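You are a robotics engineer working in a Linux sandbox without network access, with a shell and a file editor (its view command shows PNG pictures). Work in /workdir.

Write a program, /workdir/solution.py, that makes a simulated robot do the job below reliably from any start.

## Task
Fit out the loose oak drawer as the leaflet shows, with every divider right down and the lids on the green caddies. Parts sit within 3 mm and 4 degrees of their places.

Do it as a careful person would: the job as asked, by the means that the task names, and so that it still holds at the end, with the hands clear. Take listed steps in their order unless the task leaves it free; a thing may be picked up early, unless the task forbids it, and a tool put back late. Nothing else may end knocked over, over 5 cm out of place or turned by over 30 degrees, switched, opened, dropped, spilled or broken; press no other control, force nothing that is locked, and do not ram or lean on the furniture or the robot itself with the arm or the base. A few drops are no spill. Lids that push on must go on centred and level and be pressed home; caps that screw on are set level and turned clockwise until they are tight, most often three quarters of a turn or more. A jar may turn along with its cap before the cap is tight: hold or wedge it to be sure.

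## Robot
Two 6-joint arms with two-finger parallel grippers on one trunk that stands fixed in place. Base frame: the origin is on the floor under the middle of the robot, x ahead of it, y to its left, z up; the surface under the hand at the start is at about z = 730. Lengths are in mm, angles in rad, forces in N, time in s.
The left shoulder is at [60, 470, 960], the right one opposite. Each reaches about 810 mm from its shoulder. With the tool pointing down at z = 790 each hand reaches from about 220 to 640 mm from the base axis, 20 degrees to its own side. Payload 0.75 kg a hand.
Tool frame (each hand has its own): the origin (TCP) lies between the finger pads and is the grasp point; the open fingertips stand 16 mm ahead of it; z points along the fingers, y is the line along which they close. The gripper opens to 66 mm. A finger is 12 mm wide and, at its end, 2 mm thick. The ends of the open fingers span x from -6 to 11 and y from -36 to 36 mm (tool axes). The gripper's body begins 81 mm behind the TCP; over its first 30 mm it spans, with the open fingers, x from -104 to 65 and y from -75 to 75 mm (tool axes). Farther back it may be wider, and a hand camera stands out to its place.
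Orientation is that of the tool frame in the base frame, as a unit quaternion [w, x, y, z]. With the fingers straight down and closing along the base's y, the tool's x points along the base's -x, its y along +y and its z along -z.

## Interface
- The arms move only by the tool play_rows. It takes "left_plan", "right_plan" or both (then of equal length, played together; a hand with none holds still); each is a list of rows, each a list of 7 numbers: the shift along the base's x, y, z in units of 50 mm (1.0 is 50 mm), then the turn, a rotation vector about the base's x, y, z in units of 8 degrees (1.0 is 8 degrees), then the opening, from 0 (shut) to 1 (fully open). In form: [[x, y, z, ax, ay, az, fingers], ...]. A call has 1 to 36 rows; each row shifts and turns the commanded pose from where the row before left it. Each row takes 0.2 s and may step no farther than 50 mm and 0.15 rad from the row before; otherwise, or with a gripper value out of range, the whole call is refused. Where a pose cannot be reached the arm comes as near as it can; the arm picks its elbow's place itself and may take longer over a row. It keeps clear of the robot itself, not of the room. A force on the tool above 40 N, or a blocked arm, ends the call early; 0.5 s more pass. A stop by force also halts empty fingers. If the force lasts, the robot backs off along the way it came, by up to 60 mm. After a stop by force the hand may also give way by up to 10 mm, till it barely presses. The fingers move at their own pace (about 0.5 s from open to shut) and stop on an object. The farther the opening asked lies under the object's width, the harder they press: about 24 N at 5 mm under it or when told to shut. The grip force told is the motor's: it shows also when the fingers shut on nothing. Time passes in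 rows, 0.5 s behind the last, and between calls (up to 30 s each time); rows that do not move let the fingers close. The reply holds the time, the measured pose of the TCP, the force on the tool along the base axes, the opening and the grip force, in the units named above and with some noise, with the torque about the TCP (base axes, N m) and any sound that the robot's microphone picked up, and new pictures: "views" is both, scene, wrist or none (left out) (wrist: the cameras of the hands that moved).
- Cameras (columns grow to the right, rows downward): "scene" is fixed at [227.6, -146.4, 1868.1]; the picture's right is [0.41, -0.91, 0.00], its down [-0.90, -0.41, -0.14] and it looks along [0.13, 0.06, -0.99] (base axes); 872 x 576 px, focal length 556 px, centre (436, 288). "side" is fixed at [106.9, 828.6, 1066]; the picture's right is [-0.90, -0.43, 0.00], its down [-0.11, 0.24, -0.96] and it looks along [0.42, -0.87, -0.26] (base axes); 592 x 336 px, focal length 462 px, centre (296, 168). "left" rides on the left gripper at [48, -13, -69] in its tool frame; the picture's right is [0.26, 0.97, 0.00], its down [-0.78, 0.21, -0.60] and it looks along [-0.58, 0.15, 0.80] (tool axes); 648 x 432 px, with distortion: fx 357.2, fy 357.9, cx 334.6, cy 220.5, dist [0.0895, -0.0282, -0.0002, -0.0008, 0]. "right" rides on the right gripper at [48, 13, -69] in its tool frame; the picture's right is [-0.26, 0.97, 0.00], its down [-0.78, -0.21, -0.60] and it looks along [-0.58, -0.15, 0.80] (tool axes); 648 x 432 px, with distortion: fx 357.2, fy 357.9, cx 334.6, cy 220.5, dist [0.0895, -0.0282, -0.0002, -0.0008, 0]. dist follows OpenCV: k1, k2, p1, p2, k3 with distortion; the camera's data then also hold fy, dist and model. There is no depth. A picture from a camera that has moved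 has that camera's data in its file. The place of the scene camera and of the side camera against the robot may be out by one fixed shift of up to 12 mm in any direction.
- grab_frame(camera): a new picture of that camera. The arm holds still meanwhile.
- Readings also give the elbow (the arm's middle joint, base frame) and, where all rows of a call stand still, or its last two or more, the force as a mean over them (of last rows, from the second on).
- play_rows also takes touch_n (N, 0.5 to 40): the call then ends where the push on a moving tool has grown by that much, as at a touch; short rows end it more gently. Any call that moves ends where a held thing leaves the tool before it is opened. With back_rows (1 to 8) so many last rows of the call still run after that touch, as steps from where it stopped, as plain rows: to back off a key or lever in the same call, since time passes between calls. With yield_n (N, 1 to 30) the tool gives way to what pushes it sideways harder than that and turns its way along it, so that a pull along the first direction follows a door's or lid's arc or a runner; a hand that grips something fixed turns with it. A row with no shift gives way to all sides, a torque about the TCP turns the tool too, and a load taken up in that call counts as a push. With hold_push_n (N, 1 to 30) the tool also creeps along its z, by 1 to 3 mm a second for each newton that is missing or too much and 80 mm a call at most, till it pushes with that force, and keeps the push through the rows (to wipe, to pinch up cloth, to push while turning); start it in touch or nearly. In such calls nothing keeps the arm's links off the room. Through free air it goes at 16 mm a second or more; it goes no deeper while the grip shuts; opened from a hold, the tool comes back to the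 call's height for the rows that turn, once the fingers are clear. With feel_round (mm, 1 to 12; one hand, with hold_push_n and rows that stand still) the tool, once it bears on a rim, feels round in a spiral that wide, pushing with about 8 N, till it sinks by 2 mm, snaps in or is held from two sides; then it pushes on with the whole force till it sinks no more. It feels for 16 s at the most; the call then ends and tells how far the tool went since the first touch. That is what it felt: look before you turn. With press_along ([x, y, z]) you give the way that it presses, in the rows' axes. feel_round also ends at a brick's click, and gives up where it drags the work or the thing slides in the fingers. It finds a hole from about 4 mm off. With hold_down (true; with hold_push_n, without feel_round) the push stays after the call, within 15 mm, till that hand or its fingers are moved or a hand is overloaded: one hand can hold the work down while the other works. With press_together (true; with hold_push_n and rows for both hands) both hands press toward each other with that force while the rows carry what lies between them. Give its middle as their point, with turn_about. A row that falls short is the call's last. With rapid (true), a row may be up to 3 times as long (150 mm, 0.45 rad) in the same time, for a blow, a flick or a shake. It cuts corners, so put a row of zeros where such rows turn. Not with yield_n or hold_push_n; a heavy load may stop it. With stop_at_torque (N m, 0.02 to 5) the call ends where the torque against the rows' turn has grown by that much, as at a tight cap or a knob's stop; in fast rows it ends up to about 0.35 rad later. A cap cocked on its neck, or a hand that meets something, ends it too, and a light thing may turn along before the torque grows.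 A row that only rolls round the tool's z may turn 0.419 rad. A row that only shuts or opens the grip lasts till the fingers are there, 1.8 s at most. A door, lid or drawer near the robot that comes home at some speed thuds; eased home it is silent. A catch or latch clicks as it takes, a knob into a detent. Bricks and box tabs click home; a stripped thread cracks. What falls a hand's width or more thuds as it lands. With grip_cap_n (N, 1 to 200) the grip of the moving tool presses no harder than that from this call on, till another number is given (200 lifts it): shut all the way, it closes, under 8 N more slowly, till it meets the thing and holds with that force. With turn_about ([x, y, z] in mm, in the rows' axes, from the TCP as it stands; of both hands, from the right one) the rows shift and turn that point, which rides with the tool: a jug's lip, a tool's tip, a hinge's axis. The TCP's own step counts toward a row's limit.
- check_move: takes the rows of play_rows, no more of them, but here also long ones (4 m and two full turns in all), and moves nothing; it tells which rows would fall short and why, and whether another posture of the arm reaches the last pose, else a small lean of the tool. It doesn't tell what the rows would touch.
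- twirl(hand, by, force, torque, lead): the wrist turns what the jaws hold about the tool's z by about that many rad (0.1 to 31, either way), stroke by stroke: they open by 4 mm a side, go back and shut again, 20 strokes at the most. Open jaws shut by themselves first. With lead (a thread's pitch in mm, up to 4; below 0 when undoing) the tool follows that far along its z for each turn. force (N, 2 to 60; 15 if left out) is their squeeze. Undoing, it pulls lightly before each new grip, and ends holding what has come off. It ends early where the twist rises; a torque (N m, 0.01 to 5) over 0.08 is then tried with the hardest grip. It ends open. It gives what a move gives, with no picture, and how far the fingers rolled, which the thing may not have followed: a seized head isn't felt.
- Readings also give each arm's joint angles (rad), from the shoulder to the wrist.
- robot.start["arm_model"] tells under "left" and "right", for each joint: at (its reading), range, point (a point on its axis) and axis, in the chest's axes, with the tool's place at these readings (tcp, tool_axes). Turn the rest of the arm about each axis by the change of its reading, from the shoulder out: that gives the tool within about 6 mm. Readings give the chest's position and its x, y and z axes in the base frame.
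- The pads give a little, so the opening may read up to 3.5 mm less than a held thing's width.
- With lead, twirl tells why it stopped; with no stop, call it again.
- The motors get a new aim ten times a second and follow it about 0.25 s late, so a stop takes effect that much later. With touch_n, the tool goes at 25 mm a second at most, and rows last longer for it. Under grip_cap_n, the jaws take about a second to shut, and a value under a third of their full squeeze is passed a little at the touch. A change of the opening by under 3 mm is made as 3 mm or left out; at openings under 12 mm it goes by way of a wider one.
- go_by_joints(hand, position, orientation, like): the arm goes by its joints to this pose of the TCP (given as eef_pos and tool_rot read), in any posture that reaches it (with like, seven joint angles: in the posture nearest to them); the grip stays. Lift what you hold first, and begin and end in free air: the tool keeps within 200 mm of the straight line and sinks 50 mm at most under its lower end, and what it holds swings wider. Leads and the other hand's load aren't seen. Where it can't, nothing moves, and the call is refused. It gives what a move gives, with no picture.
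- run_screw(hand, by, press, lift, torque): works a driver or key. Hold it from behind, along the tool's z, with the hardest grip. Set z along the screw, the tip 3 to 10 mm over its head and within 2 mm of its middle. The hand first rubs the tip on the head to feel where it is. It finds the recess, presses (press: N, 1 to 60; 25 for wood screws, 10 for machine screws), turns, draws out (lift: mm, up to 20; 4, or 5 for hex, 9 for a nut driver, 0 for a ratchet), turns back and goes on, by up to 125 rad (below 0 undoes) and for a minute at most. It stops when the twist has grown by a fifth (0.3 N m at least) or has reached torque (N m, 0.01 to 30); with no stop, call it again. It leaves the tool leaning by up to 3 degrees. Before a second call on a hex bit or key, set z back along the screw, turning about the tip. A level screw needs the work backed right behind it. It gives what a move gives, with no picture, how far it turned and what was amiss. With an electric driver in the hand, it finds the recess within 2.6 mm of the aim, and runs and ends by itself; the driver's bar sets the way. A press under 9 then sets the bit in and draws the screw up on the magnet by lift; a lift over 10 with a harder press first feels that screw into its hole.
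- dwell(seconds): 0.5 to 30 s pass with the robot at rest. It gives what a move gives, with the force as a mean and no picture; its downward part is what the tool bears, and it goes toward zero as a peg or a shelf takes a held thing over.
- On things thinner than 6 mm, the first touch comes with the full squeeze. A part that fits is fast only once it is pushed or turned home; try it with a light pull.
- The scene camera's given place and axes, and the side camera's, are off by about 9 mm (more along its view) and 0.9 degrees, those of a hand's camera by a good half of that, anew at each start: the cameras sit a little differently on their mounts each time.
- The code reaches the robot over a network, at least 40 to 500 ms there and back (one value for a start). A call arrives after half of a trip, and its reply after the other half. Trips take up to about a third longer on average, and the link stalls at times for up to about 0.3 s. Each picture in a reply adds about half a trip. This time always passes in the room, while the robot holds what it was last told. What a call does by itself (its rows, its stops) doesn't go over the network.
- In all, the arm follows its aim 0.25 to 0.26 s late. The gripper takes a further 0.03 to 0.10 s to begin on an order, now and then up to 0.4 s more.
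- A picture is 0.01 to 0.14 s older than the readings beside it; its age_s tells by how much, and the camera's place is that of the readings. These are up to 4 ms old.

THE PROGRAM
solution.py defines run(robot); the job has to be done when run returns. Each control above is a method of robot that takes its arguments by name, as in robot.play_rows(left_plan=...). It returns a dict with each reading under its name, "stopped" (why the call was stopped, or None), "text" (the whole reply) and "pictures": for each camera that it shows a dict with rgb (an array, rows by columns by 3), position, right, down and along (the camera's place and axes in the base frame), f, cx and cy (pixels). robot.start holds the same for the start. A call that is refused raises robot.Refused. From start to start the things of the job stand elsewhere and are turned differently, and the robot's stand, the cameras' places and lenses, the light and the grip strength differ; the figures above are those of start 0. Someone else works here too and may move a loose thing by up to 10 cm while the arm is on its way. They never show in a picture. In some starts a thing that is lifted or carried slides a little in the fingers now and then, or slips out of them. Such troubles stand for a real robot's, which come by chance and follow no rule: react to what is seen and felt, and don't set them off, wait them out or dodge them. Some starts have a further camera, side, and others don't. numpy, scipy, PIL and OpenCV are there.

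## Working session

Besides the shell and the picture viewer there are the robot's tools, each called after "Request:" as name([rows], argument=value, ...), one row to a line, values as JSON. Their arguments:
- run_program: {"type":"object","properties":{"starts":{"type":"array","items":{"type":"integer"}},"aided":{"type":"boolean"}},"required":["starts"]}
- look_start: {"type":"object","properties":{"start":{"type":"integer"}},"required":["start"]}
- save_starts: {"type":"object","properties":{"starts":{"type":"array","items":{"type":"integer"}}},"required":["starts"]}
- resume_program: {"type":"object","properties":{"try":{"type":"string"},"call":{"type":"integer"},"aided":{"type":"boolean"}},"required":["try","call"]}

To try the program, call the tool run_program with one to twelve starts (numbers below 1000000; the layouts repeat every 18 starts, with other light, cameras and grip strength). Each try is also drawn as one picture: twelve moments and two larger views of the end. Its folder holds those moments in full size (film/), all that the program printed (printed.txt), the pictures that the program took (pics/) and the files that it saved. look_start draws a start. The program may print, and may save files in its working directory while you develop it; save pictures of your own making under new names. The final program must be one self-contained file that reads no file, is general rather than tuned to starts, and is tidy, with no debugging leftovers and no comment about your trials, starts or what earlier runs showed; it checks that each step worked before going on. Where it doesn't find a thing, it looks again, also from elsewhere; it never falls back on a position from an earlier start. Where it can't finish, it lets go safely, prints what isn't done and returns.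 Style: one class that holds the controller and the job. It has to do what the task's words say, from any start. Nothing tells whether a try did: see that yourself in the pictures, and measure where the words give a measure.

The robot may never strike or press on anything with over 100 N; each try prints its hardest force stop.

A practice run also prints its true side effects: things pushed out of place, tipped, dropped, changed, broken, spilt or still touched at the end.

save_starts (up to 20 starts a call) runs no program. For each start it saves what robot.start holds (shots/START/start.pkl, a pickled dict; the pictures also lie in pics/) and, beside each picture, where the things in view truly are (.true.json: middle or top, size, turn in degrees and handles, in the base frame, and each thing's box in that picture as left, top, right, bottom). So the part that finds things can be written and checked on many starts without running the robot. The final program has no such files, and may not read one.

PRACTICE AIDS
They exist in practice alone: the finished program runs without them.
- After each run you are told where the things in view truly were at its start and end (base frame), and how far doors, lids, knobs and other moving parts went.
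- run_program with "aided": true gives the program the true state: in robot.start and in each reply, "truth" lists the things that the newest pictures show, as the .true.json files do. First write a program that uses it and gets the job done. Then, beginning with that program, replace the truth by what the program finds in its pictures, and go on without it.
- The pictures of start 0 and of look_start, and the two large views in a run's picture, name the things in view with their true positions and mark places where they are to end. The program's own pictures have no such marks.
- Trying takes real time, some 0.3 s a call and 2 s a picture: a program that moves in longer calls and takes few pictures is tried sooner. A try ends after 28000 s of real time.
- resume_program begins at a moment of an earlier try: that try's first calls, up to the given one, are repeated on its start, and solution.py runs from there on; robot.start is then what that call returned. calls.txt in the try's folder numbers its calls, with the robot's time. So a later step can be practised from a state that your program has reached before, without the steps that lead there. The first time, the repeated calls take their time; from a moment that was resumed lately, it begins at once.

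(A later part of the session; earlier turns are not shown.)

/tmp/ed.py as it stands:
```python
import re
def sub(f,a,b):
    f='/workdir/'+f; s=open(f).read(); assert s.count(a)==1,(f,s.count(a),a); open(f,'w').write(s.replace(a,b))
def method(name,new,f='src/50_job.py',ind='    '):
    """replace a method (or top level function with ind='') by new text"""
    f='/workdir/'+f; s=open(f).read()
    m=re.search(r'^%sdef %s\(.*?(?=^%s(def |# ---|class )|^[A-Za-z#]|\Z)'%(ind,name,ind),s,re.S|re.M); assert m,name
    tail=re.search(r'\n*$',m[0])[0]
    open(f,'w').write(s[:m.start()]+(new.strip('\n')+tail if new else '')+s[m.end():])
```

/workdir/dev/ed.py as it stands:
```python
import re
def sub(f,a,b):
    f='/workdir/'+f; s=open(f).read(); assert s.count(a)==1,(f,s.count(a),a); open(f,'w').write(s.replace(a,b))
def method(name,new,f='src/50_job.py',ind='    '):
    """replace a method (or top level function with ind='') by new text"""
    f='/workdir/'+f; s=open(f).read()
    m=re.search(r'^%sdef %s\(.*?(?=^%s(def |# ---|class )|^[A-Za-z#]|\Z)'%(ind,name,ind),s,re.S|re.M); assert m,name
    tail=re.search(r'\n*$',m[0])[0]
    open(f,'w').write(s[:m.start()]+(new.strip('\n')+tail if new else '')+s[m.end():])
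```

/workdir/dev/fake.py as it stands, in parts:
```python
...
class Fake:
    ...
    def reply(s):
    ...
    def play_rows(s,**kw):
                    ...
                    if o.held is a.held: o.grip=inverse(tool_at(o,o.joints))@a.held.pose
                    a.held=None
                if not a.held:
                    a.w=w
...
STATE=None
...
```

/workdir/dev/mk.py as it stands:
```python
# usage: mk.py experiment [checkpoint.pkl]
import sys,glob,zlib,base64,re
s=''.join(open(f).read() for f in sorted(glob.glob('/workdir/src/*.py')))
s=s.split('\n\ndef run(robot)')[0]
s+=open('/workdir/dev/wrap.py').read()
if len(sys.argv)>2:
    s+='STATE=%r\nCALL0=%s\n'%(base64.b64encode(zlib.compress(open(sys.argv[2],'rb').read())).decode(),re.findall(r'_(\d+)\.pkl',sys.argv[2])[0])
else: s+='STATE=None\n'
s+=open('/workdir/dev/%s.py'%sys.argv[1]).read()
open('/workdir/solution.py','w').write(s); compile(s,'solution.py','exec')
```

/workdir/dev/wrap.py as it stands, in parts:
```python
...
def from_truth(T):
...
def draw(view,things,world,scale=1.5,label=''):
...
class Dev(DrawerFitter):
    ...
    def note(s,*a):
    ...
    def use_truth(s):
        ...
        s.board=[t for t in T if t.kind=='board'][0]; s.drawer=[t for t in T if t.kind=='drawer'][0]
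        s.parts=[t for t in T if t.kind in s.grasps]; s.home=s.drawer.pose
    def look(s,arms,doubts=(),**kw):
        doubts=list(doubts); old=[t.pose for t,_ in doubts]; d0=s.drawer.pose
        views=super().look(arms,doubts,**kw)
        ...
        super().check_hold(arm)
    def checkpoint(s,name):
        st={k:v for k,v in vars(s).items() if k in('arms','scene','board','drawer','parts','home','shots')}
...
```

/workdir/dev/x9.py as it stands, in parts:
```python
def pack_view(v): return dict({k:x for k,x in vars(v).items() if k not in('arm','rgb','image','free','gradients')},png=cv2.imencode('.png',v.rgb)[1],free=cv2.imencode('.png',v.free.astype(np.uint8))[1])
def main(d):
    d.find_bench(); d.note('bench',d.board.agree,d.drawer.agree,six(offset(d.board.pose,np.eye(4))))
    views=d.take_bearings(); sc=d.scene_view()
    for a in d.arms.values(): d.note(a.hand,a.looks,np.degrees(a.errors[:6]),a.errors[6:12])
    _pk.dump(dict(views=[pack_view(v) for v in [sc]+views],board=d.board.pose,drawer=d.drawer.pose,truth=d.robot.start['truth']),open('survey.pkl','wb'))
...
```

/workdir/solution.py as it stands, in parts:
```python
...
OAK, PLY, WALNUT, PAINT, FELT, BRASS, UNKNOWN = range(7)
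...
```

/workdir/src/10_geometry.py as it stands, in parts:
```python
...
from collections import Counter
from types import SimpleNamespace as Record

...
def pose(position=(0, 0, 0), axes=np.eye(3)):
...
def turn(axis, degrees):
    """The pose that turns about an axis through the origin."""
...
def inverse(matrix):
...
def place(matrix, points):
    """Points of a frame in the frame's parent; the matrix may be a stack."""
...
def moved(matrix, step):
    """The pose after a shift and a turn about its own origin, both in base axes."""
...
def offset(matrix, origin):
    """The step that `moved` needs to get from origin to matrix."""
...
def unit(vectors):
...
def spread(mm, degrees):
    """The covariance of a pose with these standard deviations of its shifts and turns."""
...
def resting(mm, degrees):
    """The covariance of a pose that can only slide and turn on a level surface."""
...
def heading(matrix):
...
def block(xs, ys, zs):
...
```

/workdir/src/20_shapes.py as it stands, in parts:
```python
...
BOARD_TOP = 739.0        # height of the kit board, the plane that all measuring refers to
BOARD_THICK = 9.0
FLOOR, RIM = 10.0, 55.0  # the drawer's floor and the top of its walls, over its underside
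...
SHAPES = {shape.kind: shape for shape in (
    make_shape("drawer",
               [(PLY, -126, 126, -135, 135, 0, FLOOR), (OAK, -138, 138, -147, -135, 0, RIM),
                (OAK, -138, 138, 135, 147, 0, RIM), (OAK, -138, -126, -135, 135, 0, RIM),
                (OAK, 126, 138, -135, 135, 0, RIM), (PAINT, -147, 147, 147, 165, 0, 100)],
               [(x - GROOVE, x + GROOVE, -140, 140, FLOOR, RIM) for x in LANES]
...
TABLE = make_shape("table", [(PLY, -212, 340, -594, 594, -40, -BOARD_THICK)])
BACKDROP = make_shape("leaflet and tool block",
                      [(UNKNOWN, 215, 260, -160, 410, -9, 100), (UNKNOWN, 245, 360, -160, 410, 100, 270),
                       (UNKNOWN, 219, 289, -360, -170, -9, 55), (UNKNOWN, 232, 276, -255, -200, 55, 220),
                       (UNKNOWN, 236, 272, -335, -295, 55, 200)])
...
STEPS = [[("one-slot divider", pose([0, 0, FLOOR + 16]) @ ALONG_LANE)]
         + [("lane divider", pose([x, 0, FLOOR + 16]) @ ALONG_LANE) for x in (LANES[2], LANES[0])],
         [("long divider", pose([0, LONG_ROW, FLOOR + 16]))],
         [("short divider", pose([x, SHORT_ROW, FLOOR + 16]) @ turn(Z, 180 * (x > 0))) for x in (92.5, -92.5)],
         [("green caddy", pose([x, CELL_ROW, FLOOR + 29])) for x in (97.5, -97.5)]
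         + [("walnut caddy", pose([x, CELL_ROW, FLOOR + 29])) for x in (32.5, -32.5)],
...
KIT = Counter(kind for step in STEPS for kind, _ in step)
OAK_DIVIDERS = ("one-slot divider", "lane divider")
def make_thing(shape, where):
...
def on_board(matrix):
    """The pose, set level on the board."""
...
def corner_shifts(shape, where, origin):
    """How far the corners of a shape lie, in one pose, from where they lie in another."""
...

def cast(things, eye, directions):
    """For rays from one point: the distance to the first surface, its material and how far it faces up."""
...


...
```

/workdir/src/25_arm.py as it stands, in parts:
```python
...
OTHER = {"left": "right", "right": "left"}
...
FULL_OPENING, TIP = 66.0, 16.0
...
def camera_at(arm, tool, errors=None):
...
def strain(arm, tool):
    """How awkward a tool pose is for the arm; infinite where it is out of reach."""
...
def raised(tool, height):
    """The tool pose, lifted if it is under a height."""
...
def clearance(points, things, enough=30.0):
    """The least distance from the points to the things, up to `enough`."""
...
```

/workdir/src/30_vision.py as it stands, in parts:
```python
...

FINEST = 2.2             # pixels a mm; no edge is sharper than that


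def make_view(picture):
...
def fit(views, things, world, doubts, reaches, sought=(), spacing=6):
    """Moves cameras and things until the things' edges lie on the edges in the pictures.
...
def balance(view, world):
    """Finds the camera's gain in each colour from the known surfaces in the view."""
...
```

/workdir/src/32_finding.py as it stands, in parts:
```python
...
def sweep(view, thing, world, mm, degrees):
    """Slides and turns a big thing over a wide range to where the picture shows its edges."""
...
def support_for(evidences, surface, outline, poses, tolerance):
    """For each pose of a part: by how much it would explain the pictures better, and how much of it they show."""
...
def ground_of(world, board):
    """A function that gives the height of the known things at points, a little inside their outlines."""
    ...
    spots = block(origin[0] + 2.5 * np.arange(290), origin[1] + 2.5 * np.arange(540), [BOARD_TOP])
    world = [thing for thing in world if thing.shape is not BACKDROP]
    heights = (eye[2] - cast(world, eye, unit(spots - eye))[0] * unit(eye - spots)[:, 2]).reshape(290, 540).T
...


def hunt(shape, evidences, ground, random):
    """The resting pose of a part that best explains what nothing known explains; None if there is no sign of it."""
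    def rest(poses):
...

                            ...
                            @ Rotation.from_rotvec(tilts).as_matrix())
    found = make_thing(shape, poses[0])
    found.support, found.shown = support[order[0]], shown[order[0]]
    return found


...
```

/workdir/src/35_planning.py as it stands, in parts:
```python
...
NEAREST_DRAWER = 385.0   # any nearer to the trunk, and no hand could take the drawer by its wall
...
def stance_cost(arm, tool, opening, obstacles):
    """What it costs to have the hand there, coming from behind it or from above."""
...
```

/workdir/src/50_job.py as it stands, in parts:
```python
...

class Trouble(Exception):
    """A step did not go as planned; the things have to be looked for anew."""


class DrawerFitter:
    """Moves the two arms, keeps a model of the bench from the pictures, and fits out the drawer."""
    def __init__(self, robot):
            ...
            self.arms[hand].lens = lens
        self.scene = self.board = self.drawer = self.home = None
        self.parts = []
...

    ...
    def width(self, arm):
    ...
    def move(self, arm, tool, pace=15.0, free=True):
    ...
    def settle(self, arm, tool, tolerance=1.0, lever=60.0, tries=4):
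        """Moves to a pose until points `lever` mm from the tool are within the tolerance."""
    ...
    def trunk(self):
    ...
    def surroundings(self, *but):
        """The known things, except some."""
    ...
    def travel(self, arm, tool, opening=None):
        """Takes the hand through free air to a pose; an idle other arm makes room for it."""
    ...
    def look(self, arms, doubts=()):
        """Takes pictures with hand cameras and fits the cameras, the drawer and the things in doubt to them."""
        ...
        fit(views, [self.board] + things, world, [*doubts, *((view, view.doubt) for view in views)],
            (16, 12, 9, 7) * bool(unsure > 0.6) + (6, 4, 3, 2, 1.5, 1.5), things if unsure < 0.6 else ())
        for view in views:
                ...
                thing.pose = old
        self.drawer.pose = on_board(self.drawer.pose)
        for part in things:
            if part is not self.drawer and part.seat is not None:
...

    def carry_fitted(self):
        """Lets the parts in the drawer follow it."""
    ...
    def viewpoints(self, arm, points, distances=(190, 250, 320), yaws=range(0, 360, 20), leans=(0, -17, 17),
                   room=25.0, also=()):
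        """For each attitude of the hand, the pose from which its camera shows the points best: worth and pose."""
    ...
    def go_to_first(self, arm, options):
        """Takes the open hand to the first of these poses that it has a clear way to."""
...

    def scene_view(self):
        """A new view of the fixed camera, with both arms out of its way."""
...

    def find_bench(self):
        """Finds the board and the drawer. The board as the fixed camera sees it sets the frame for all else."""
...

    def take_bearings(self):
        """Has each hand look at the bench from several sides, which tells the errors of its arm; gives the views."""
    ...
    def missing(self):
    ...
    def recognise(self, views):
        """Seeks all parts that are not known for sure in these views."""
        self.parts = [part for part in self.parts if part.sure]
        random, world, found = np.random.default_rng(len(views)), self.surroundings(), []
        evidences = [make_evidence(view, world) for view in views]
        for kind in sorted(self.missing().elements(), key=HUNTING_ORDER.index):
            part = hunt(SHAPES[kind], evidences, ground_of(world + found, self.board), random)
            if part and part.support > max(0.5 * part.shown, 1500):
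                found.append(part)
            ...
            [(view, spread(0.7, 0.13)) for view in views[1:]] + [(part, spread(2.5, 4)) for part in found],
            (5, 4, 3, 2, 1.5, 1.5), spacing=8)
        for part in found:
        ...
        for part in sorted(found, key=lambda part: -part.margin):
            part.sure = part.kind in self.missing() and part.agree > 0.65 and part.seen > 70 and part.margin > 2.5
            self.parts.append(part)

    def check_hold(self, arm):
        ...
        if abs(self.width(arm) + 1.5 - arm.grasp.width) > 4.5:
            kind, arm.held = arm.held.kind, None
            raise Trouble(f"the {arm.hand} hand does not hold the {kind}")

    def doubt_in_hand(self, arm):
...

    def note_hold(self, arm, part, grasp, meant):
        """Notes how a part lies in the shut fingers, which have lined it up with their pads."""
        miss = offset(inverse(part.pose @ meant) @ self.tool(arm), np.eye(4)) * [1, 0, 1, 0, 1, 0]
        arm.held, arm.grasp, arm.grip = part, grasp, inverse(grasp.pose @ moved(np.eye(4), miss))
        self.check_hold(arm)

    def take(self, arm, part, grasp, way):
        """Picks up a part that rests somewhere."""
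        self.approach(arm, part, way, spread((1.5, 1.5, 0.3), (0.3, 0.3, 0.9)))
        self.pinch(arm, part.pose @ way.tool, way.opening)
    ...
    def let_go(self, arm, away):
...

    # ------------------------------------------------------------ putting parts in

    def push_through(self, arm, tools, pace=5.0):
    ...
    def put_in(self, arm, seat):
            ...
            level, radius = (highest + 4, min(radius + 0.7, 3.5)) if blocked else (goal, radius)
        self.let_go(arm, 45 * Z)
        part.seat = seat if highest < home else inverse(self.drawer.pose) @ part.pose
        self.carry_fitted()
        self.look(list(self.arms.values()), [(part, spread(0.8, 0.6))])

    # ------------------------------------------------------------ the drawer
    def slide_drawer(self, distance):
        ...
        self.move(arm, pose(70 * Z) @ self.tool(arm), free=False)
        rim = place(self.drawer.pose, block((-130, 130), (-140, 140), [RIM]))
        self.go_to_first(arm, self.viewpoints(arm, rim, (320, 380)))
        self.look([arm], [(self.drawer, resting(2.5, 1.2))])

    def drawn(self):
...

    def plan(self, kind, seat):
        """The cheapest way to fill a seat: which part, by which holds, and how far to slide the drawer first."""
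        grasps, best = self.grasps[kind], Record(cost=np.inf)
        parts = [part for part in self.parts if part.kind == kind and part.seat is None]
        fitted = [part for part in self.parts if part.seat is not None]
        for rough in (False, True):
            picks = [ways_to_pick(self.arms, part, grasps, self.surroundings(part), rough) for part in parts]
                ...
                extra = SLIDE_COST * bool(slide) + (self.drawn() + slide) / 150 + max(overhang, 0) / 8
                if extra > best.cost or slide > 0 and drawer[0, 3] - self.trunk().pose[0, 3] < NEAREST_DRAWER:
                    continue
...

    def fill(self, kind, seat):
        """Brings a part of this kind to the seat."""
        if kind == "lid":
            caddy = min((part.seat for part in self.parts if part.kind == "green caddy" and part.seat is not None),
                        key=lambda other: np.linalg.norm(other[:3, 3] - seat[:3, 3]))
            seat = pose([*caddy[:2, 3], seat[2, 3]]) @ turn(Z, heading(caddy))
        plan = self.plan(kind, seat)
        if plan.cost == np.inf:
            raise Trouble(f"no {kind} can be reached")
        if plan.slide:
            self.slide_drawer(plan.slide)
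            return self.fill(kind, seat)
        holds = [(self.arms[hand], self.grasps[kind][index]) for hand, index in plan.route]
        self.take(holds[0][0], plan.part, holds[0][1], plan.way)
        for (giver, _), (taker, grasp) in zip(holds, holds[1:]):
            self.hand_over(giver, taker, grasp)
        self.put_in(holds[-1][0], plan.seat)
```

```bash
cd /workdir; cat > /tmp/e.py <<'E'
exec(open('/workdir/dev/ed.py').read())
J='src/50_job.py'
sub(J,'self.scene = self.board = self.drawer = self.home = None','self.scene = self.board = self.drawer = self.home = None    # home is where the drawer stood at first')
sub(J,'''        self.drawer.pose = on_board(self.drawer.pose)
        for part in things:''','''        if self.drawer.agree < 0.4 and self.drawer.seen > 80 and unsure < 0.6:
            raise Trouble("the drawer is not where it was")
        self.drawer.pose = on_board(self.drawer.pose)
        for part in things:''')
sub(J,'''    def scene_view(self):''','''    # ------------------------------------------------------------ finding the things

    def scene_view(self):''')
method('find_bench','''
    def find_bench(self, view):
        """Finds the board and the drawer. The board as the fixed camera sees it sets the frame for all else."""
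        board = make_thing(SHAPES["board"], pose([480, 0, BOARD_TOP]))
        sweep(view, board, [board, make_thing(TABLE, board.pose)], 190, 10)
        drawer = make_thing(SHAPES["drawer"], board.pose)
        world = [make_thing(TABLE, board.pose), make_thing(BACKDROP, board.pose), board, drawer]
        sweep(view, drawer, world, 130, 14)
        balance(view, world)
        fit([view], [board, drawer], world, [(view, spread(10, 1)), (board, resting(40, 3)), (drawer, resting(40, 3))], WIDE)
        if min(board.agree, drawer.agree) < 0.5:
            raise Trouble("the board and the drawer are not in sight")
        board.pose, drawer.pose, self.home = on_board(board.pose), on_board(drawer.pose), on_board(drawer.pose)
        self.scene, self.board, self.drawer = view.pose, board, drawer

    def review(self, view):
        """Follows the drawer in a view of the fixed camera, and doubts the loose parts that have left their places."""
        balance(view, self.surroundings())
        for mm, degrees in ((0, 0), (110, 25)):
            if mm:
                sweep(view, self.drawer, self.surroundings(*self.parts), mm, degrees)
                self.carry_fitted()
            fit([view], [self.drawer], self.surroundings(), [(self.drawer, resting(5, 2))], WIDE)
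            self.drawer.pose = on_board(self.drawer.pose)
            self.carry_fitted()
            if self.drawer.agree > 0.6:
                break
        else:
            raise Trouble("the drawer is not in sight")
        for part in self.parts:
            if part.seat is None:
                twin = make_thing(part.shape, part.pose)
                fit([view], [twin], self.surroundings(part) + [twin], [(twin, resting(3, 3))], WIDE[2:])
                shift = np.abs(corner_shifts(part.shape, twin.pose, part.pose)).max()
                part.sure &= twin.seen < 6 or twin.agree > 0.55 and shift < 3.5
''')
sub(J,'''            part.sure = part.kind in self.missing() and part.agree > 0.65 and part.seen > 70 and part.margin > 2.5
            self.parts.append(part)
''','''            part.sure = (len(views) > 1 and part.kind in self.missing()
                         and part.agree > 0.65 and part.seen > 70 and part.margin > 2.5)
            in_drawer = inverse(self.drawer.pose) @ part.pose
            part.seat = in_drawer if (np.abs(in_drawer[:2, 3]) < [138, 160]).all() else None
            self.parts.append(part)

    def examine(self, part, views):
        """Looks at a part from near by, at its face and from elsewhere than in these views; gives the new view."""
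        points, options = place(part.pose, block(*part.shape.solids[0].T)), []
        eyes = np.array([view.pose[:3, 3] for view in views] + [1e4 * Z])
        for arm in self.arms.values():
            for worth, tool in self.viewpoints(arm, points, leans=(0, -17, -34, -50, 17)):
                eye = camera_at(arm, tool)[:3, 3]
                worth *= min(np.linalg.norm(eyes - eye, axis=1).min() / 150, 1)
                options.append((worth * (0.4 + abs(unit(eye - part.pose[:3, 3]) @ part.pose[:3, 1])), arm, tool))
        if not options:
            return []
        _, arm, tool = max(options, key=lambda option: option[0])
        self.travel(arm, tool, FULL_OPENING)
        return self.look([arm])

    def survey(self):
        """Seeks all things that are not known for sure: with the fixed camera, then with those of the hands."""
        views = [self.scene_view()]
        if self.board is None:
            self.find_bench(views[0])
        self.review(views[0])
        self.recognise(views)
        searched = False
        for _ in range(4):
            doubtful = [part for part in self.parts if not part.sure]
            if not searched and (self.missing() or min(arm.looks for arm in self.arms.values()) < 4):
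                views, searched = views + self.take_bearings(), True
            elif doubtful:
                for part in doubtful:
                    views += self.examine(part, views)
            else:
                break
            self.recognise(views)

    # ------------------------------------------------------------ held parts
''')
sub(J,'''            part = hunt(SHAPES[kind], evidences, ground_of(world + found, self.board), random)
''','''            seats = [self.drawer.pose @ seat for wanted, seat in self.open_seats() if wanted == kind]
            part = hunt(SHAPES[kind], evidences, ground_of(world + found, self.board), seats, random)
''')
sub(J,'''        self.parts = [part for part in self.parts if part.sure]
''','''        self.parts = [part for part in self.parts if part.sure]
        if not self.missing():
            return
''')
sub('src/32_finding.py','def hunt(shape, evidences, ground, random):\n    """The resting pose of a part that best explains what nothing known explains; None if there is no sign of it."""',
 'def hunt(shape, evidences, ground, seats, random):\n    """The part, in a seat or resting anywhere, that best explains what nothing known explains; None without a sign."""')
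sub('src/32_finding.py','''    found = make_thing(shape, poses[0])
    found.support, found.shown = support[order[0]], shown[order[0]]
''','''    poses = np.array([poses[0]] + seats)
    support, shown = support_for(evidences, surface, outline, poses, 1.5)
    found = make_thing(shape, poses[support.argmax()])
    found.support, found.shown = support.max(), shown[support.argmax()]
''')
sub('src/30_vision.py','no edge is sharper than that\n','no edge is sharper than that\nWIDE = (7, 6, 4, 3, 2, 1.5, 1.5)    # pixels; how far off edges are sought, round by round\n')
sub(J,'(16, 12, 9, 7) * bool(unsure > 0.6) + (6, 4, 3, 2, 1.5, 1.5)','(16, 12, 9, 7) * bool(unsure > 0.6) + WIDE[1:]')
sub(J,'(5, 4, 3, 2, 1.5, 1.5), spacing=8)','WIDE[1:], spacing=8)')
sub(J,'''            kind, arm.held = arm.held.kind, None
            raise Trouble(f"the {arm.hand} hand does not hold the {kind}")
''','''            raise Trouble(f"the {arm.held.kind} has slipped in the {arm.hand} hand")
''')
method('note_hold','''
    def note_hold(self, arm, part, grasp, meant):
        """Notes how a part lies in the shut fingers, which have lined it up with their pads."""
        if abs(self.width(arm) + 1.5 - grasp.width) > 4.5:
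            raise Trouble(f"the {arm.hand} hand has missed the {part.kind}")
        miss = offset(inverse(part.pose @ meant) @ self.tool(arm), np.eye(4)) * [1, 0, 1, 0, 1, 0]
        arm.held, arm.grasp, arm.grip = part, grasp, inverse(grasp.pose @ moved(np.eye(4), miss))
''')
sub(J,'''        self.approach(arm, part, way, spread(''','''        part.sure = False
        self.approach(arm, part, way, spread(''')
sub(J,'''    # ------------------------------------------------------------ putting parts in
''','''    def put_down(self, arm):
        """Sets the held part down on a free and level spot."""
        part = arm.held
        self.move(arm, raised(self.tool(arm), BOARD_TOP + 130), 10, free=False)
        others, options = self.surroundings(part), []
        ground, apart = ground_of(others, self.board), self.surroundings(part, self.board)[2:]
        spots = place(self.board.pose, block(range(-150, 100, 50), range(-540, 541, 45), [0]))
        for spot, yaw, roll in itertools.product(spots, range(0, 360, 30), (0, 90, -90, 180)):
            where = pose(spot) @ turn(Z, yaw) @ turn(X, roll)
            if strain(arm, where @ inverse(arm.grip)) < np.inf:
                points = place(where, part.shape.outline)
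                heights = ground(points)
                if np.ptp(heights) < 1 and abs(heights[0] - BOARD_TOP) < BOARD_THICK + 1:
                    lift = pose((heights[0] - points[:, 2].min() + 1) * Z)
                    tool, room = lift @ where @ inverse(arm.grip), clearance(place(lift, points), apart, 40)
                    cost = stance_cost(arm, tool, self.width(arm) + 10, others) + bool(roll) + (40 / (room + 1)) ** 2
                    options.append((cost + np.linalg.norm(offset(tool, self.tool(arm))) / 300, tool))
        cost, tool = min(options, key=lambda option: option[0], default=(np.inf, None))
        if cost == np.inf:
            raise Trouble(f"there is no room to put the {part.kind} down")
        self.travel(arm, pose(40 * Z) @ tool)
        self.settle(arm, pose(8 * Z) @ tool, 2.0, tries=3)
        self.push_through(arm, [pose(-3 * Z) @ tool])
        self.let_go(arm, 60 * Z)

    def empty_hands(self):
        """Lets go of what the fingers are shut on; a part that only one hand holds is put down first."""
        for arm in self.arms.values():
            if arm.held and self.width(arm) < 2.5:
                arm.held = None
        for arm in sorted(self.arms.values(), key=lambda arm: arm.held is not None):
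            if arm.held and not self.arms[OTHER[arm.hand]].held:
                self.put_down(arm)
            elif arm.opening == 0:
                self.let_go(arm, -60 * self.tool(arm)[:3, 2])

    # ------------------------------------------------------------ putting parts in
''')
sub(J,'''        self.let_go(arm, 45 * Z)
        part.seat = seat if highest < home else inverse(self.drawer.pose) @ part.pose
        self.carry_fitted()
        self.look(list(self.arms.values()), [(part, spread(0.8, 0.6))])
''','''        else:
            raise Trouble(f"the {part.kind} does not go in")
        self.let_go(arm, 45 * Z)
        part.seat = seat
        self.carry_fitted()
        self.verify(part)

    def verify(self, part):
        """Makes sure that a part sits in its seat, if need be by looking from other sides."""
        views = []
        for attempt in range(3):
            if attempt:
                views += self.examine(part, views)
            self.look(list(self.arms.values()), [(part, spread(0.8, 0.6))])
            if part.seen > 15 and part.agree > 0.5 and self.is_fitted(part):
                part.sure = True
                return
        raise Trouble(f"the {part.kind} does not sit in its place")
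''')
sub(J,'''        rim = place(self.drawer.pose, block((-130, 130), (-140, 140), [RIM]))
        self.go_to_first(arm, self.viewpoints(arm, rim, (320, 380)))
        self.look([arm], [(self.drawer, resting(2.5, 1.2))])
''','''        self.look_at_drawer(arm, [(self.drawer, resting(2.5, 1.2))])

    def look_at_drawer(self, arm, doubts):
        rim = place(self.drawer.pose, block((-130, 130), (-140, 0, 140), [RIM]))
        self.go_to_first(arm, self.viewpoints(arm, rim, (320, 380)))
        self.look([arm], doubts)
''')
sub(J,'''    def plan(self, kind, seat):''','''    def is_fitted(self, part):
        return any(sits_in(part, kind, seat) for step in STEPS for kind, seat in step)

    def open_seats(self):
        """The places of the leaflet that are still to be filled, in its order."""
        return [(kind, seat) for step in STEPS for kind, seat in step
                if not any(sits_in(part, kind, seat) for part in self.parts)]

    def can_slide(self, distance):
        """Whether there is room to slide the drawer so far toward the robot."""
        loose = [part for part in self.parts if part.seat is None]
        points = place(self.drawer.pose, self.drawer.shape.outline)
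        return (distance < 0 or self.drawer.pose[0, 3] - distance - self.trunk().pose[0, 3] > NEAREST_DRAWER) and all(
            clearance(points - share * distance * X, loose) > 0 for share in np.linspace(0, 1, 16))

    def plan(self, kind, seat):''')
sub(J,'''        parts = [part for part in self.parts if part.kind == kind and part.seat is None]
        fitted = [part for part in self.parts if part.seat is not None]
''','''        parts = [part for part in self.parts if part.kind == kind and not self.is_fitted(part)]
        parts = [part for part in parts if part.seat is not None] or parts
        fitted = [part for part in self.parts if self.is_fitted(part)]
''')
sub(J,'slide > 0 and drawer[0, 3] - self.trunk().pose[0, 3] < NEAREST_DRAWER:','slide and not self.can_slide(slide):')
method('fill','''
    def fill(self, kind, seat):
        """Brings a part of this kind to the seat, or slides the drawer to where that can be done."""
        if kind == "lid":
            caddy = min((part.seat for part in self.parts if part.kind == "green caddy" and part.seat is not None),
                        key=lambda other: np.linalg.norm(other[:3, 3] - seat[:3, 3]))
            seat = pose([*caddy[:2, 3], seat[2, 3]]) @ turn(Z, heading(caddy))
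        plan = self.plan(kind, seat)
        if plan.cost == np.inf:
            raise Trouble(f"no {kind} can be reached")
        if plan.slide:
            return self.slide_drawer(plan.slide)
        holds = [(self.arms[hand], self.grasps[kind][index]) for hand, index in plan.route]
        try:
            self.take(holds[0][0], plan.part, holds[0][1], plan.way)
            for (giver, _), (taker, grasp) in zip(holds, holds[1:]):
                self.hand_over(giver, taker, grasp)
            self.put_in(holds[-1][0], plan.seat)
        except Trouble:
            for _, grasp in holds:
                grasp.cost += 0.6    # so that the next try is a different one
            raise

    def finish(self):
        """Slides the drawer back to where it stood, and checks the parts that lie on top of the others."""
        if abs(self.drawn()) > 25 and self.can_slide(-self.drawn()):
            self.slide_drawer(-self.drawn())
        uppermost = [part for part in self.parts if part.kind not in (*OAK_DIVIDERS, "green caddy")]
        self.look_at_drawer(self.arms["right"], [(part, spread(0.6, 0.5)) for part in uppermost])
        for part in uppermost:
            if part.seen > 15 and part.agree < 0.5 or not self.is_fitted(part):
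                part.sure = False
                self.verify(part)

    def attempt(self, *actions):
        """Does these things in turn; tells whether all went well."""
        try:
            for action in actions:
                action()
            return True
        except (Trouble, self.robot.Refused) as trouble:
            print(f"Trouble: {trouble}.")
            return False

    def fill_all(self):
        for _ in range(3 * sum(KIT.values())):
            if not self.open_seats():
                return
            self.fill(*self.open_seats()[0])
        raise Trouble("the job makes no headway")

    def do_job(self):
        """Works through the leaflet; after any trouble it frees the hands, looks anew and goes on."""
        done = any(self.attempt(self.empty_hands, self.survey, self.fill_all, self.finish) for _ in range(ATTEMPTS))
        self.attempt(self.empty_hands, *[partial(self.park, arm) for arm in self.arms.values()])
        left = [kind for kind, _ in self.open_seats()]
        print("The drawer is fitted out." if done else f"Not done: {', '.join(left) or 'the last check'}.")


def run(robot):
    DrawerFitter(robot).do_job()
''')
sub(J,'''class Trouble(''','''ATTEMPTS = 25


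class Trouble(''')
sub('src/10_geometry.py','from types','from functools import partial\nfrom types')
sub('src/20_shapes.py','''def cast(things''','''def sits_in(part, kind, seat):
    """Whether the part is of this kind and right down in this seat."""
    return part.kind == kind and part.seat is not None and any(
        (np.abs(corner_shifts(part.shape, part.seat, seat @ twist)) < [5, 5, 2.5]).all() for twist in part.shape.symmetries)


def cast(things''')
W='dev/wrap.py'
sub(W,"s.home=s.drawer.pose\n","s.home=s.drawer.pose\n        for p in s.parts: p.sure=True\n")
sub(W,"    def checkpoint(s,name):",'''    def recognise(s,views):
        t=_tm.process_time(); old=[p for p in s.parts if p.sure]; super().recognise(views); T=from_truth(s.reply.get('truth') or [])
        s.note('RECOGNISE',len(views),'cpu %.0f'%(_tm.process_time()-t),' | '.join('%s%s %.0f,%.0f,%.0f t%.0f %.2f/%d%s'%(p.kind[:5],'' if p.sure else '?',*p.pose[:3,3],np.degrees(np.arccos(np.clip(p.pose[2,2],-1,1))),p.agree,p.seen,' m%.1f'%p.margin if p.margin<np.inf else '') for p in s.parts if not any(p is o for o in old) and (len(views)>1 or old)),dict(s.missing()))
        if len(views)==1: s.shots+=1; cv2.imwrite('v%03d.jpg'%s.shots,draw(views[0],[s.drawer]+s.parts,s.surroundings(),1.5,str(s.shots))[...,::-1])
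    def attempt(s,*acts):
        def wrap(a):
            def f():
                try: a()
                except (Trouble,s.robot.Refused) as e: s.note('TROUBLE',e,'@',' '.join(x.name for x in _tb.extract_tb(e.__traceback__)[1:] if x.name not in('drive','play'))); s.troubles+=1; raise
            return f
        if s.troubles>=s.MAXT: raise RuntimeError('too many troubles')
        return super().attempt(*map(wrap,acts))
    troubles=0; MAXT=8
    def fill(s,kind,seat):
        s.checkpoint('s%d'%(13-len(s.open_seats()))); return super().fill(kind,seat)
    def put_down(s,arm): s.note('PUTDOWN',arm.held.kind); super().put_down(arm)
    def slide_drawer(s,d): super().slide_drawer(d); s.note('SLID',round(d),'drawn %.0f yaw %.1f'%(s.drawn(),heading(s.drawer.pose)))
    def checkpoint(s,name):''')
open('/workdir/dev/x0.py','w').write('''def main(d):
    if STATE: d.attempt(d.fill_all,d.finish) or d.do_job()
    else: d.do_job()
''')
E
python3 /tmp/e.py; python3 dev/mk.py x0; sed -n 40,80p dev/fake.py | cut -c1-220
```

```text
                    old=a.held.pose; a.held.pose=T@a.grip
                    if a.held.kind=='drawer':
                        d=offset(a.held.pose,old); a.held.pose=pose([d[0],d[1],0])@old
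                        for t in s.T:
                            if t is not a.held and t.kind not in('board','table') and (abs(place(inverse(old),t.pose[:3,3]))<[135,135,90]).all(): t.pose=pose([d[0],d[1],0])@t.pose
        s.t+=.5; r=s.reply()
        if kw.get('views')=='wrist': r['pictures']={h:s.grab_frame(h)['pictures'][h] for h in s.a if h+'_plan' in kw}
        return r
    def grab_frame(s,camera):
        p=dict(s.start['pictures'][camera]); v=make_view(p); a=s.a.get(camera)
        if a:
            C=links(camera,a.joints)[-1]@a.mount; p.update(position=C[:3,3],right=C[:3,0],down=C[:3,1],along=C[:3,2]); v.pose=camera_at(a,tool_at(a,a.joints))
        px=pixel_grid(v,1); im=np.concatenate([render(v,s.T,c)[0] for c in np.array_split(px,8)]).reshape(v.rgb.shape)
        for b in s.a.values(): cover(v,arm_hulls(b,tool_at(b,b.joints),b.w)[:2 if b is a else 9],0)
        im[~v.free]=30; p['rgb']=cv2.GaussianBlur(im,(0,0),.7).astype(np.uint8)
        return dict(pictures={camera:p},stopped=None,text='',truth=s.tr)
STATE=None
os.makedirs('/workdir/fake',exist_ok=True); os.chdir('/workdir/fake')
run(Fake(int(sys.argv[1])))
```

```bash
cd /workdir; sed -i "s#os.makedirs('/workdir/fake',exist_ok=True); os.chdir('/workdir/fake')#FD='/workdir/fake/'+sys.argv[1]; os.makedirs(FD,exist_ok=True); os.chdir(FD)\nif len(sys.argv)>2: exec(open('/workdir/dev/'+sys.argv[2]).read())#" dev/fake.py; rm -f fake/*.*
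cat > dev/h1.py <<'E'
_pi=Dev.put_in; _seen=set()
def pi(s,arm,seat):
    k=arm.held.kind
    if k not in _seen and k in('one-slot divider','short divider','lid','green caddy'): _seen.add(k); raise Trouble('injected')
    return _pi(s,arm,seat)
Dev.put_in=pi
E
(timeout 1500 python3 dev/fake.py 3 > /tmp/f3 2>&1 &) ; (timeout 1800 python3 dev/fake.py 6 h1.py > /tmp/f6 2>&1 &); sleep 420; cat /tmp/f3 /tmp/f6; grep -hE "RECOG|TROUBLE|DONE|PUTDOWN|SLID|Error|end" fake/3/out.txt fake/6/out.txt | cut -c1-420
```

```text
[3 t8] RECOGNISE 1 cpu 22  {}
[31 t76] RECOGNISE 14 cpu 79 lid 589,-402,746 t0 0.98/169 | lid 438,-458,747 t0 1.00/141 | walnu 457,-338,768 t0 0.98/368 | walnu 354,-357,768 t0 0.99/239 | green 354,-265,768 t0 0.97/186 | green 351,-490,768 t0 1.00/102 | long  467,380,759 t0 0.98/389 m31.7 | short 633,-264,755 t0 0.98/181 m11.4 | lane  467,270,759 t0 0.97/586 m11.1 | one-s 467,215,759 t0 0.93/629 m9.5 | lane  467,325,759 t0 1.00/506 m4.0 | short? 5
[33 t82] RECOGNISE 15 cpu 17 short 579,-325,759 t0 0.98/223 m5.4 {}
[68 t153] TROUBLE the one-slot divider does not sit in its place @ fill_all fill fill put_in put_in verify
[70 t159] RECOGNISE 1 cpu 4 one-s? 446,-56,813 t151 0.67/12 m0.0 {}
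[72 t167] RECOGNISE 2 cpu 5 one-s? 461,-73,766 t161 0.38/92 m1.0 {}
[74 t170] RECOGNISE 3 cpu 7 one-s? 458,-56,762 t150 0.26/189 m2.0 {}
[76 t172] RECOGNISE 4 cpu 8 one-s? 471,-58,767 t150 0.50/246 m0.1 {}
[78 t177] RECOGNISE 5 cpu 9 one-s? 469,-57,766 t157 0.37/349 m2.9 {}
[80 t184] TROUBLE the one-slot divider is not where it was @ fill_all fill fill take approach
[82 t189] RECOGNISE 1 cpu 4 one-s? 446,-56,813 t151 0.67/12 m0.0 {}
[84 t196] RECOGNISE 2 cpu 5 one-s? 461,-56,767 t160 0.40/92 m0.9 {}
[86 t200] RECOGNISE 3 cpu 7 one-s? 458,-55,761 t150 0.42/176 m0.5 {}
[88 t203] RECOGNISE 4 cpu 8 one-s? 470,-56,764 t150 0.51/223 m2.1 {}
[90 t207] RECOGNISE 5 cpu 9 one-s? 460,-57,763 t162 0.48/230 m0.3 {}
[98 t219] TROUBLE the left hand has missed the one-slot divider @ fill_all fill fill take note_hold note_hold
[104 t235] RECOGNISE 1 cpu 4 one-s? 446,-56,813 t151 0.67/12 m0.0 {}
[106 t242] RECOGNISE 2 cpu 6 one-s? 461,-62,767 t160 0.39/92 m0.7 {}
[108 t245] RECOGNISE 3 cpu 7 one-s? 471,-58,767 t150 0.53/176 m0.4 {}
[110 t250] RECOGNISE 4 cpu 8 one-s? 460,-57,763 t163 0.47/165 m0.3 {}
[113 t261] RECOGNISE 5 cpu 8  {'one-slot divider': 1}
[113 t261] TROUBLE no one-slot divider can be reached @ fill_all fill fill
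[115 t267] RECOGNISE 1 cpu 4 one-s? 446,-56,813 t151 0.67/12 m0.0 {}
[117 t275] RECOGNISE 2 cpu 5 one-s? 458,-57,765 t148 0.50/136 m1.2 {}
[119 t278] RECOGNISE 3 cpu 7 one-s? 471,-57,767 t150 0.60/201 m0.6 {}
[121 t282] RECOGNISE 4 cpu 8 one-s? 460,-55,763 t163 0.49/224 m1.5 {}
[124 t293] RECOGNISE 5 cpu 11 one-s? 460,-56,764 t160 0.44/261 m1.9 {}
[132 t302] TROUBLE the left hand has missed the one-slot divider @ fill_all fill fill take note_hold note_hold
[137 t313] RECOGNISE 1 cpu 4 one-s? 445,-56,814 t150 0.58/12 m0.0 {}
[139 t320] RECOGNISE 2 cpu 6 one-s? 459,-58,765 t154 0.41/121 m0.1 {}
[141 t323] RECOGNISE 3 cpu 6 one-s? 471,-55,767 t150 0.55/164 m0.2 {}
[3 t9] RECOGNISE 1 cpu 23  {}
[31 t84] RECOGNISE 14 cpu 89 lid 510,-430,747 t0 0.99/186 | lid 417,-480,747 t0 0.96/137 | walnu 438,-260,768 t0 0.99/445 | walnu 321,-444,768 t0 0.99/125 | green 308,-246,768 t0 1.00/160 | green 322,-344,768 t0 1.00/91 | long  532,416,755 t0 0.99/340 m29.0 | one-s 468,215,759 t0 0.92/538 m10.3 | lane  468,325,759 t0 0.97/537 m9.7 | lane  468,270,759 t0 0.93/537 m8.6 | short 629,-377,755 t0 0.97/129 m3.0 | short? 581
[33 t90] RECOGNISE 15 cpu 19 short 581,-265,759 t0 0.97/229 m6.0 {}
[42 t103] TROUBLE injected @ fill_all fill fill pi
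[42 t103] PUTDOWN one-slot divider
[52 t124] RECOGNISE 1 cpu 4 one-s? 518,189,755 t179 0.88/49 m0.1 {}
[54 t129] RECOGNISE 2 cpu 5 one-s? 525,185,753 t0 1.00/113 m2.3 {}
[56 t132] RECOGNISE 3 cpu 6 one-s 525,185,753 t0 0.85/171 m2.7 {}
[91 t199] TROUBLE the one-slot divider does not sit in its place @ fill_all fill fill pi put_in put_in verify
[93 t206] RECOGNISE 1 cpu 4 one-s? 451,-61,783 t156 0.40/5 m0.0 {}
[95 t212] RECOGNISE 2 cpu 5 one-s? 457,-61,761 t146 0.43/103 m0.8 {}
[97 t216] RECOGNISE 3 cpu 7 one-s? 461,-56,765 t144 0.58/167 m1.4 {}
[99 t219] RECOGNISE 4 cpu 9 one-s? 463,-55,765 t163 0.64/147 m0.6 {}
[101 t226] RECOGNISE 5 cpu 10 one-s? 463,-55,764 t163 0.50/218 m0.5 {}
[109 t234] TROUBLE the left hand has missed the one-slot divider @ fill_all fill fill take note_hold note_hold
[115 t250] RECOGNISE 1 cpu 4 one-s? 451,-61,783 t156 0.40/5 m0.0 {}
[117 t257] RECOGNISE 2 cpu 6 one-s? 461,-57,763 t156 0.38/52 m0.1 {}
[119 t261] RECOGNISE 3 cpu 7 one-s? 462,-81,765 t157 0.32/142 m0.4 {}
[121 t266] RECOGNISE 4 cpu 9 one-s? 463,-54,765 t163 0.62/196 m0.4 {}
[123 t271] RECOGNISE 5 cpu 11 one-s? 404,-15,894 t27 0.12/125 m0.4 {}
[125 t278] TROUBLE the one-slot divider is not where it was @ fill_all fill fill take approach
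[128 t291] RECOGNISE 1 cpu 4 one-s? 451,-61,783 t156 0.40/5 m0.0 {}
[130 t298] RECOGNISE 2 cpu 5 one-s? 405,-16,894 t30 0.14/37 m0.4 {}
[132 t301] RECOGNISE 3 cpu 7 one-s? 461,-60,764 t154 0.34/110 m0.1 {}
[134 t305] RECOGNISE 4 cpu 7 one-s? 471,-60,764 t161 0.49/196 m0.4 {}
[136 t308] RECOGNISE 5 cpu 9 one-s? 461,-57,762 t157 0.42/201 m0.1 {}
[145 t326] TROUBLE the left hand has missed the one-slot divider @ fill_all fill fill take note_hold note_hold
[150 t337] RECOGNISE 1 cpu 4 one-s? 451,-61,783 t156 0.40/5 m0.0 {}
[152 t344] RECOGNISE 2 cpu 6 one-s? 461,-60,763 t156 0.29/68 m0.5 {}
[154 t347] RECOGNISE 3 cpu 7 one-s? 458,-55,760 t144 0.46/172 m0.9 {}
[156 t351] RECOGNISE 4 cpu 8 one-s? 463,-54,766 t162 0.65/282 m1.2 {}
```

```bash
cd /workdir; pkill -f dev/fake.py; cat > /tmp/e.py <<'E'
exec(open('/workdir/dev/ed.py').read())
sub('dev/fake.py','''                    a.held=None
''','''                    elif a.held.kind!='drawer':
                        t=a.held; D=[x for x in s.T if x.kind=='drawer'][0].pose
                        c=[D@seat@tw for st in STEPS for k,seat in st if k==t.kind for tw in t.shape.symmetries if np.abs(corner_shifts(t.shape,t.pose,D@seat@tw)).max()<25]
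                        t.pose=c[0] if c else pose(Z*max(0,(739 if abs(t.pose[1,3]-D[1,3])<450 else 730)-place(t.pose,t.shape.outline)[:,2].min()))@t.pose
                    a.held=None
''')
sub('src/32_finding.py','thing.shape is not BACKDROP]','thing.shape.materials[0] != UNKNOWN]')
E
python3 /tmp/e.py; python3 dev/mk.py x0; (timeout 1500 python3 dev/fake.py 3 > /tmp/f3 2>&1 &) ; (timeout 1800 python3 dev/fake.py 6 h1.py > /tmp/f6 2>&1 &); sleep 570; cat /tmp/f3 /tmp/f6
```

```text
Trouble: the lid does not sit in its place.
Trouble: no lid can be reached.
Trouble: no lid can be reached.
Trouble: no lid can be reached.
Trouble: no lid can be reached.
Trouble: no lid can be reached.
Trouble: no lid can be reached.
Trouble: no lid can be reached.
File "solution.py", line 1859, in <genexpr>
  File "solution.py", line 1949, in attempt
RuntimeError: too many troubles
```

```bash
cd /workdir; sleep 240; cat /tmp/f3 /tmp/f6; grep -hE "RECOG|TROUBLE|DONE|PUTDOWN|SLID|Error|end" fake/3/out.txt fake/6/out.txt | cut -c1-110
```

```text
Trouble: the lid does not sit in its place.
Trouble: no lid can be reached.
Trouble: no lid can be reached.
Trouble: no lid can be reached.
Trouble: no lid can be reached.
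Trouble: no lid can be reached.
Trouble: no lid can be reached.
Trouble: no lid can be reached.
File "solution.py", line 1859, in <genexpr>
  File "solution.py", line 1949, in attempt
RuntimeError: too many troubles

Trouble: injected.
Trouble: injected.
Trouble: injected.
Trouble: no green caddy can be reached.
Trouble: no green caddy can be reached.
Trouble: no green caddy can be reached.
Trouble: the green caddy is not where it was.
Trouble: no green caddy can be reached.
File "solution.py", line 1859, in <genexpr>
  File "solution.py", line 1949, in attempt
RuntimeError: too many troubles

[3 t8] RECOGNISE 1 cpu 21  {}
[31 t76] RECOGNISE 14 cpu 85 lid 589,-402,746 t0 0.98/169 | lid 438,-458,747 t0 1.00/141 | walnu 457,-338,768 
[33 t82] RECOGNISE 15 cpu 16 short 579,-325,759 t0 0.98/223 m5.4 {}
[61 t135] DONE one-slot divider est [ 0.   0.1  0.   0.   0.  -0. ] no truth
[105 t229] DONE lane divider est [ 0.   0.1 -0.   0.   0.   0. ] no truth
[135 t297] DONE lane divider est [-0.   0.  -0.1  0.  -0.  -0. ] no truth
[179 t393] DONE long divider est [-0. -0.  0. -0.  0.  0.] no truth
[210 t467] DONE short divider est [-0.  -0.   0.1 -0.1  0.  -0. ] no truth
[238 t518] DONE short divider est [-0.  0.  0. -0.  0.  0.] no truth
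[266 t566] DONE green caddy est [ 0.  -0.1  0.  -0.2 -0.1 -0. ] no truth
[296 t629] DONE green caddy est [-0.  0.  0.  0. -0.  0.] no truth
[325 t681] DONE walnut caddy est [-0.1  0.1  0.1 -0.  -0.   0. ] no truth
[354 t737] DONE walnut caddy est [-0.1  0.2  0.2 -0.1 -0.   0. ] no truth
[382 t778] TROUBLE the lid does not sit in its place @ fill_all fill fill put_in put_in verify
[385 t789] RECOGNISE 1 cpu 4  {'lid': 1}
[413 t860] RECOGNISE 14 cpu 16 lid? 559,-159,769 t22 0.63/37 {}
[415 t866] RECOGNISE 15 cpu 17 lid 560,-155,774 t179 0.71/83 {}
[415 t866] TROUBLE no lid can be reached @ fill_all fill fill
[417 t871] RECOGNISE 1 cpu 0  {}
[417 t871] TROUBLE no lid can be reached @ fill_all fill fill
[418 t871] RECOGNISE 1 cpu 0  {}
[418 t871] TROUBLE no lid can be reached @ fill_all fill fill
[419 t871] RECOGNISE 1 cpu 0  {}
[419 t871] TROUBLE no lid can be reached @ fill_all fill fill
[420 t871] RECOGNISE 1 cpu 0  {}
[420 t871] TROUBLE no lid can be reached @ fill_all fill fill
[421 t871] RECOGNISE 1 cpu 0  {}
[421 t871] TROUBLE no lid can be reached @ fill_all fill fill
[422 t871] RECOGNISE 1 cpu 0  {}
[422 t871] TROUBLE no lid can be reached @ fill_all fill fill
RuntimeError: too many troubles
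[422 t871] end, real 557 s, cpu 539 s
[3 t9] RECOGNISE 1 cpu 22  {}
[31 t84] RECOGNISE 14 cpu 94 lid 510,-430,747 t0 0.99/186 | lid 417,-480,747 t0 0.96/137 | walnu 438,-260,768 
[33 t90] RECOGNISE 15 cpu 20 short 581,-265,759 t0 0.97/229 m6.0 {}
[42 t103] TROUBLE injected @ fill_all fill fill pi
[42 t103] PUTDOWN one-slot divider
[52 t124] RECOGNISE 1 cpu 4 one-s? 526,185,755 t0 0.96/53 m1.0 {}
[54 t129] RECOGNISE 2 cpu 5 one-s? 525,185,755 t0 1.00/151 m1.9 {}
[56 t133] RECOGNISE 3 cpu 7 one-s 525,185,755 t0 0.98/272 m3.4 {}
[85 t185] DONE one-slot divider est [0.  0.1 0.1 0.  0.  0. ] no truth
[129 t276] DONE lane divider est [ 0.  -0.1  0.   0.  -0.   0. ] no truth
[159 t345] DONE lane divider est [ 0.   0.   0.1 -0.  -0.   0. ] no truth
[204 t446] DONE long divider est [ 0.  -0.1  0.1  0.  -0.   0.1] no truth
[244 t528] TROUBLE injected @ fill_all fill fill pi
[244 t528] PUTDOWN short divider
[254 t553] RECOGNISE 1 cpu 4 short? 426,-355,755 t0 1.00/21 m0.1 {}
[256 t560] RECOGNISE 2 cpu 7 short 426,-355,755 t0 1.00/106 m6.5 {}
[270 t580] SLID 45 drawn 49 yaw 0.0
[300 t638] DONE short divider est [ 0.  -0.1  0.   0.1  0.   0.1] no truth
[328 t688] DONE short divider est [-0.1  0.1  0.1 -0.   0.   0. ] no truth
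[337 t701] TROUBLE injected @ fill_all fill fill pi
[343 t715] RECOGNISE 1 cpu 4 green? 329,-259,780 t23 1.00/16 {}
[345 t724] RECOGNISE 2 cpu 4 green? 332,-257,781 t26 0.33/86 {}
[347 t728] RECOGNISE 3 cpu 6 green? 309,-231,808 t155 0.11/87 {}
[349 t733] RECOGNISE 4 cpu 7 green? 316,-232,805 t160 0.19/153 {}
[351 t739] RECOGNISE 5 cpu 8  {'green caddy': 1}
[379 t791] DONE green caddy est [-0.2  0.   0.1  0.   0.1 -0. ] no truth
[379 t791] TROUBLE no green caddy can be reached @ fill_all fill fill
[382 t804] RECOGNISE 1 cpu 4 green? 329,-259,780 t22 1.00/20 {}
[384 t812] RECOGNISE 2 cpu 5 green? 328,-258,779 t19 0.31/81 {}
[386 t816] RECOGNISE 3 cpu 6 green? 313,-240,793 t135 0.18/76 {}
[388 t824] RECOGNISE 4 cpu 7  {'green caddy': 1}
[416 t897] RECOGNISE 17 cpu 18  {'green caddy': 1}
[416 t897] TROUBLE no green caddy can be reached @ fill_all fill fill
[417 t897] RECOGNISE 1 cpu 4 green? 329,-259,780 t22 1.00/20 {}
[419 t905] RECOGNISE 2 cpu 5 green? 328,-258,779 t20 0.32/81 {}
[421 t909] RECOGNISE 3 cpu 6 green? 311,-226,799 t125 0.21/65 {}
[423 t916] RECOGNISE 4 cpu 8  {'green caddy': 1}
[451 t988] RECOGNISE 17 cpu 16  {'green caddy': 1}
[451 t988] TROUBLE no green caddy can be reached @ fill_all fill fill
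[452 t988] RECOGNISE 1 cpu 4 green? 329,-259,780 t22 1.00/20 {}
[454 t996] RECOGNISE 2 cpu 4 green? 328,-258,778 t20 0.35/85 {}
[456 t1000] RECOGNISE 3 cpu 6 green? 311,-232,796 t116 0.12/82 {}
[458 t1007] RECOGNISE 4 cpu 8 green? 324,-256,783 t157 0.27/156 {}
[460 t1012] RECOGNISE 5 cpu 10 green? 317,-232,806 t157 0.26/226 {}
[462 t1016] TROUBLE the green caddy is not where it was @ fill_all fill fill take approach
[464 t1019] RECOGNISE 1 cpu 4 green? 329,-259,780 t22 1.00/20 {}
[466 t1028] RECOGNISE 2 cpu 4 green? 328,-258,779 t19 0.35/85 {}
[468 t1032] RECOGNISE 3 cpu 5 green? 307,-226,811 t155 0.24/102 {}
[470 t1039] RECOGNISE 4 cpu 7  {'green caddy': 1}
[498 t1112] RECOGNISE 17 cpu 12  {'green caddy': 1}
[498 t1112] TROUBLE no green caddy can be reached @ fill_all fill fill
RuntimeError: too many troubles
[498 t1112] end, real 738 s, cpu 716 s
```

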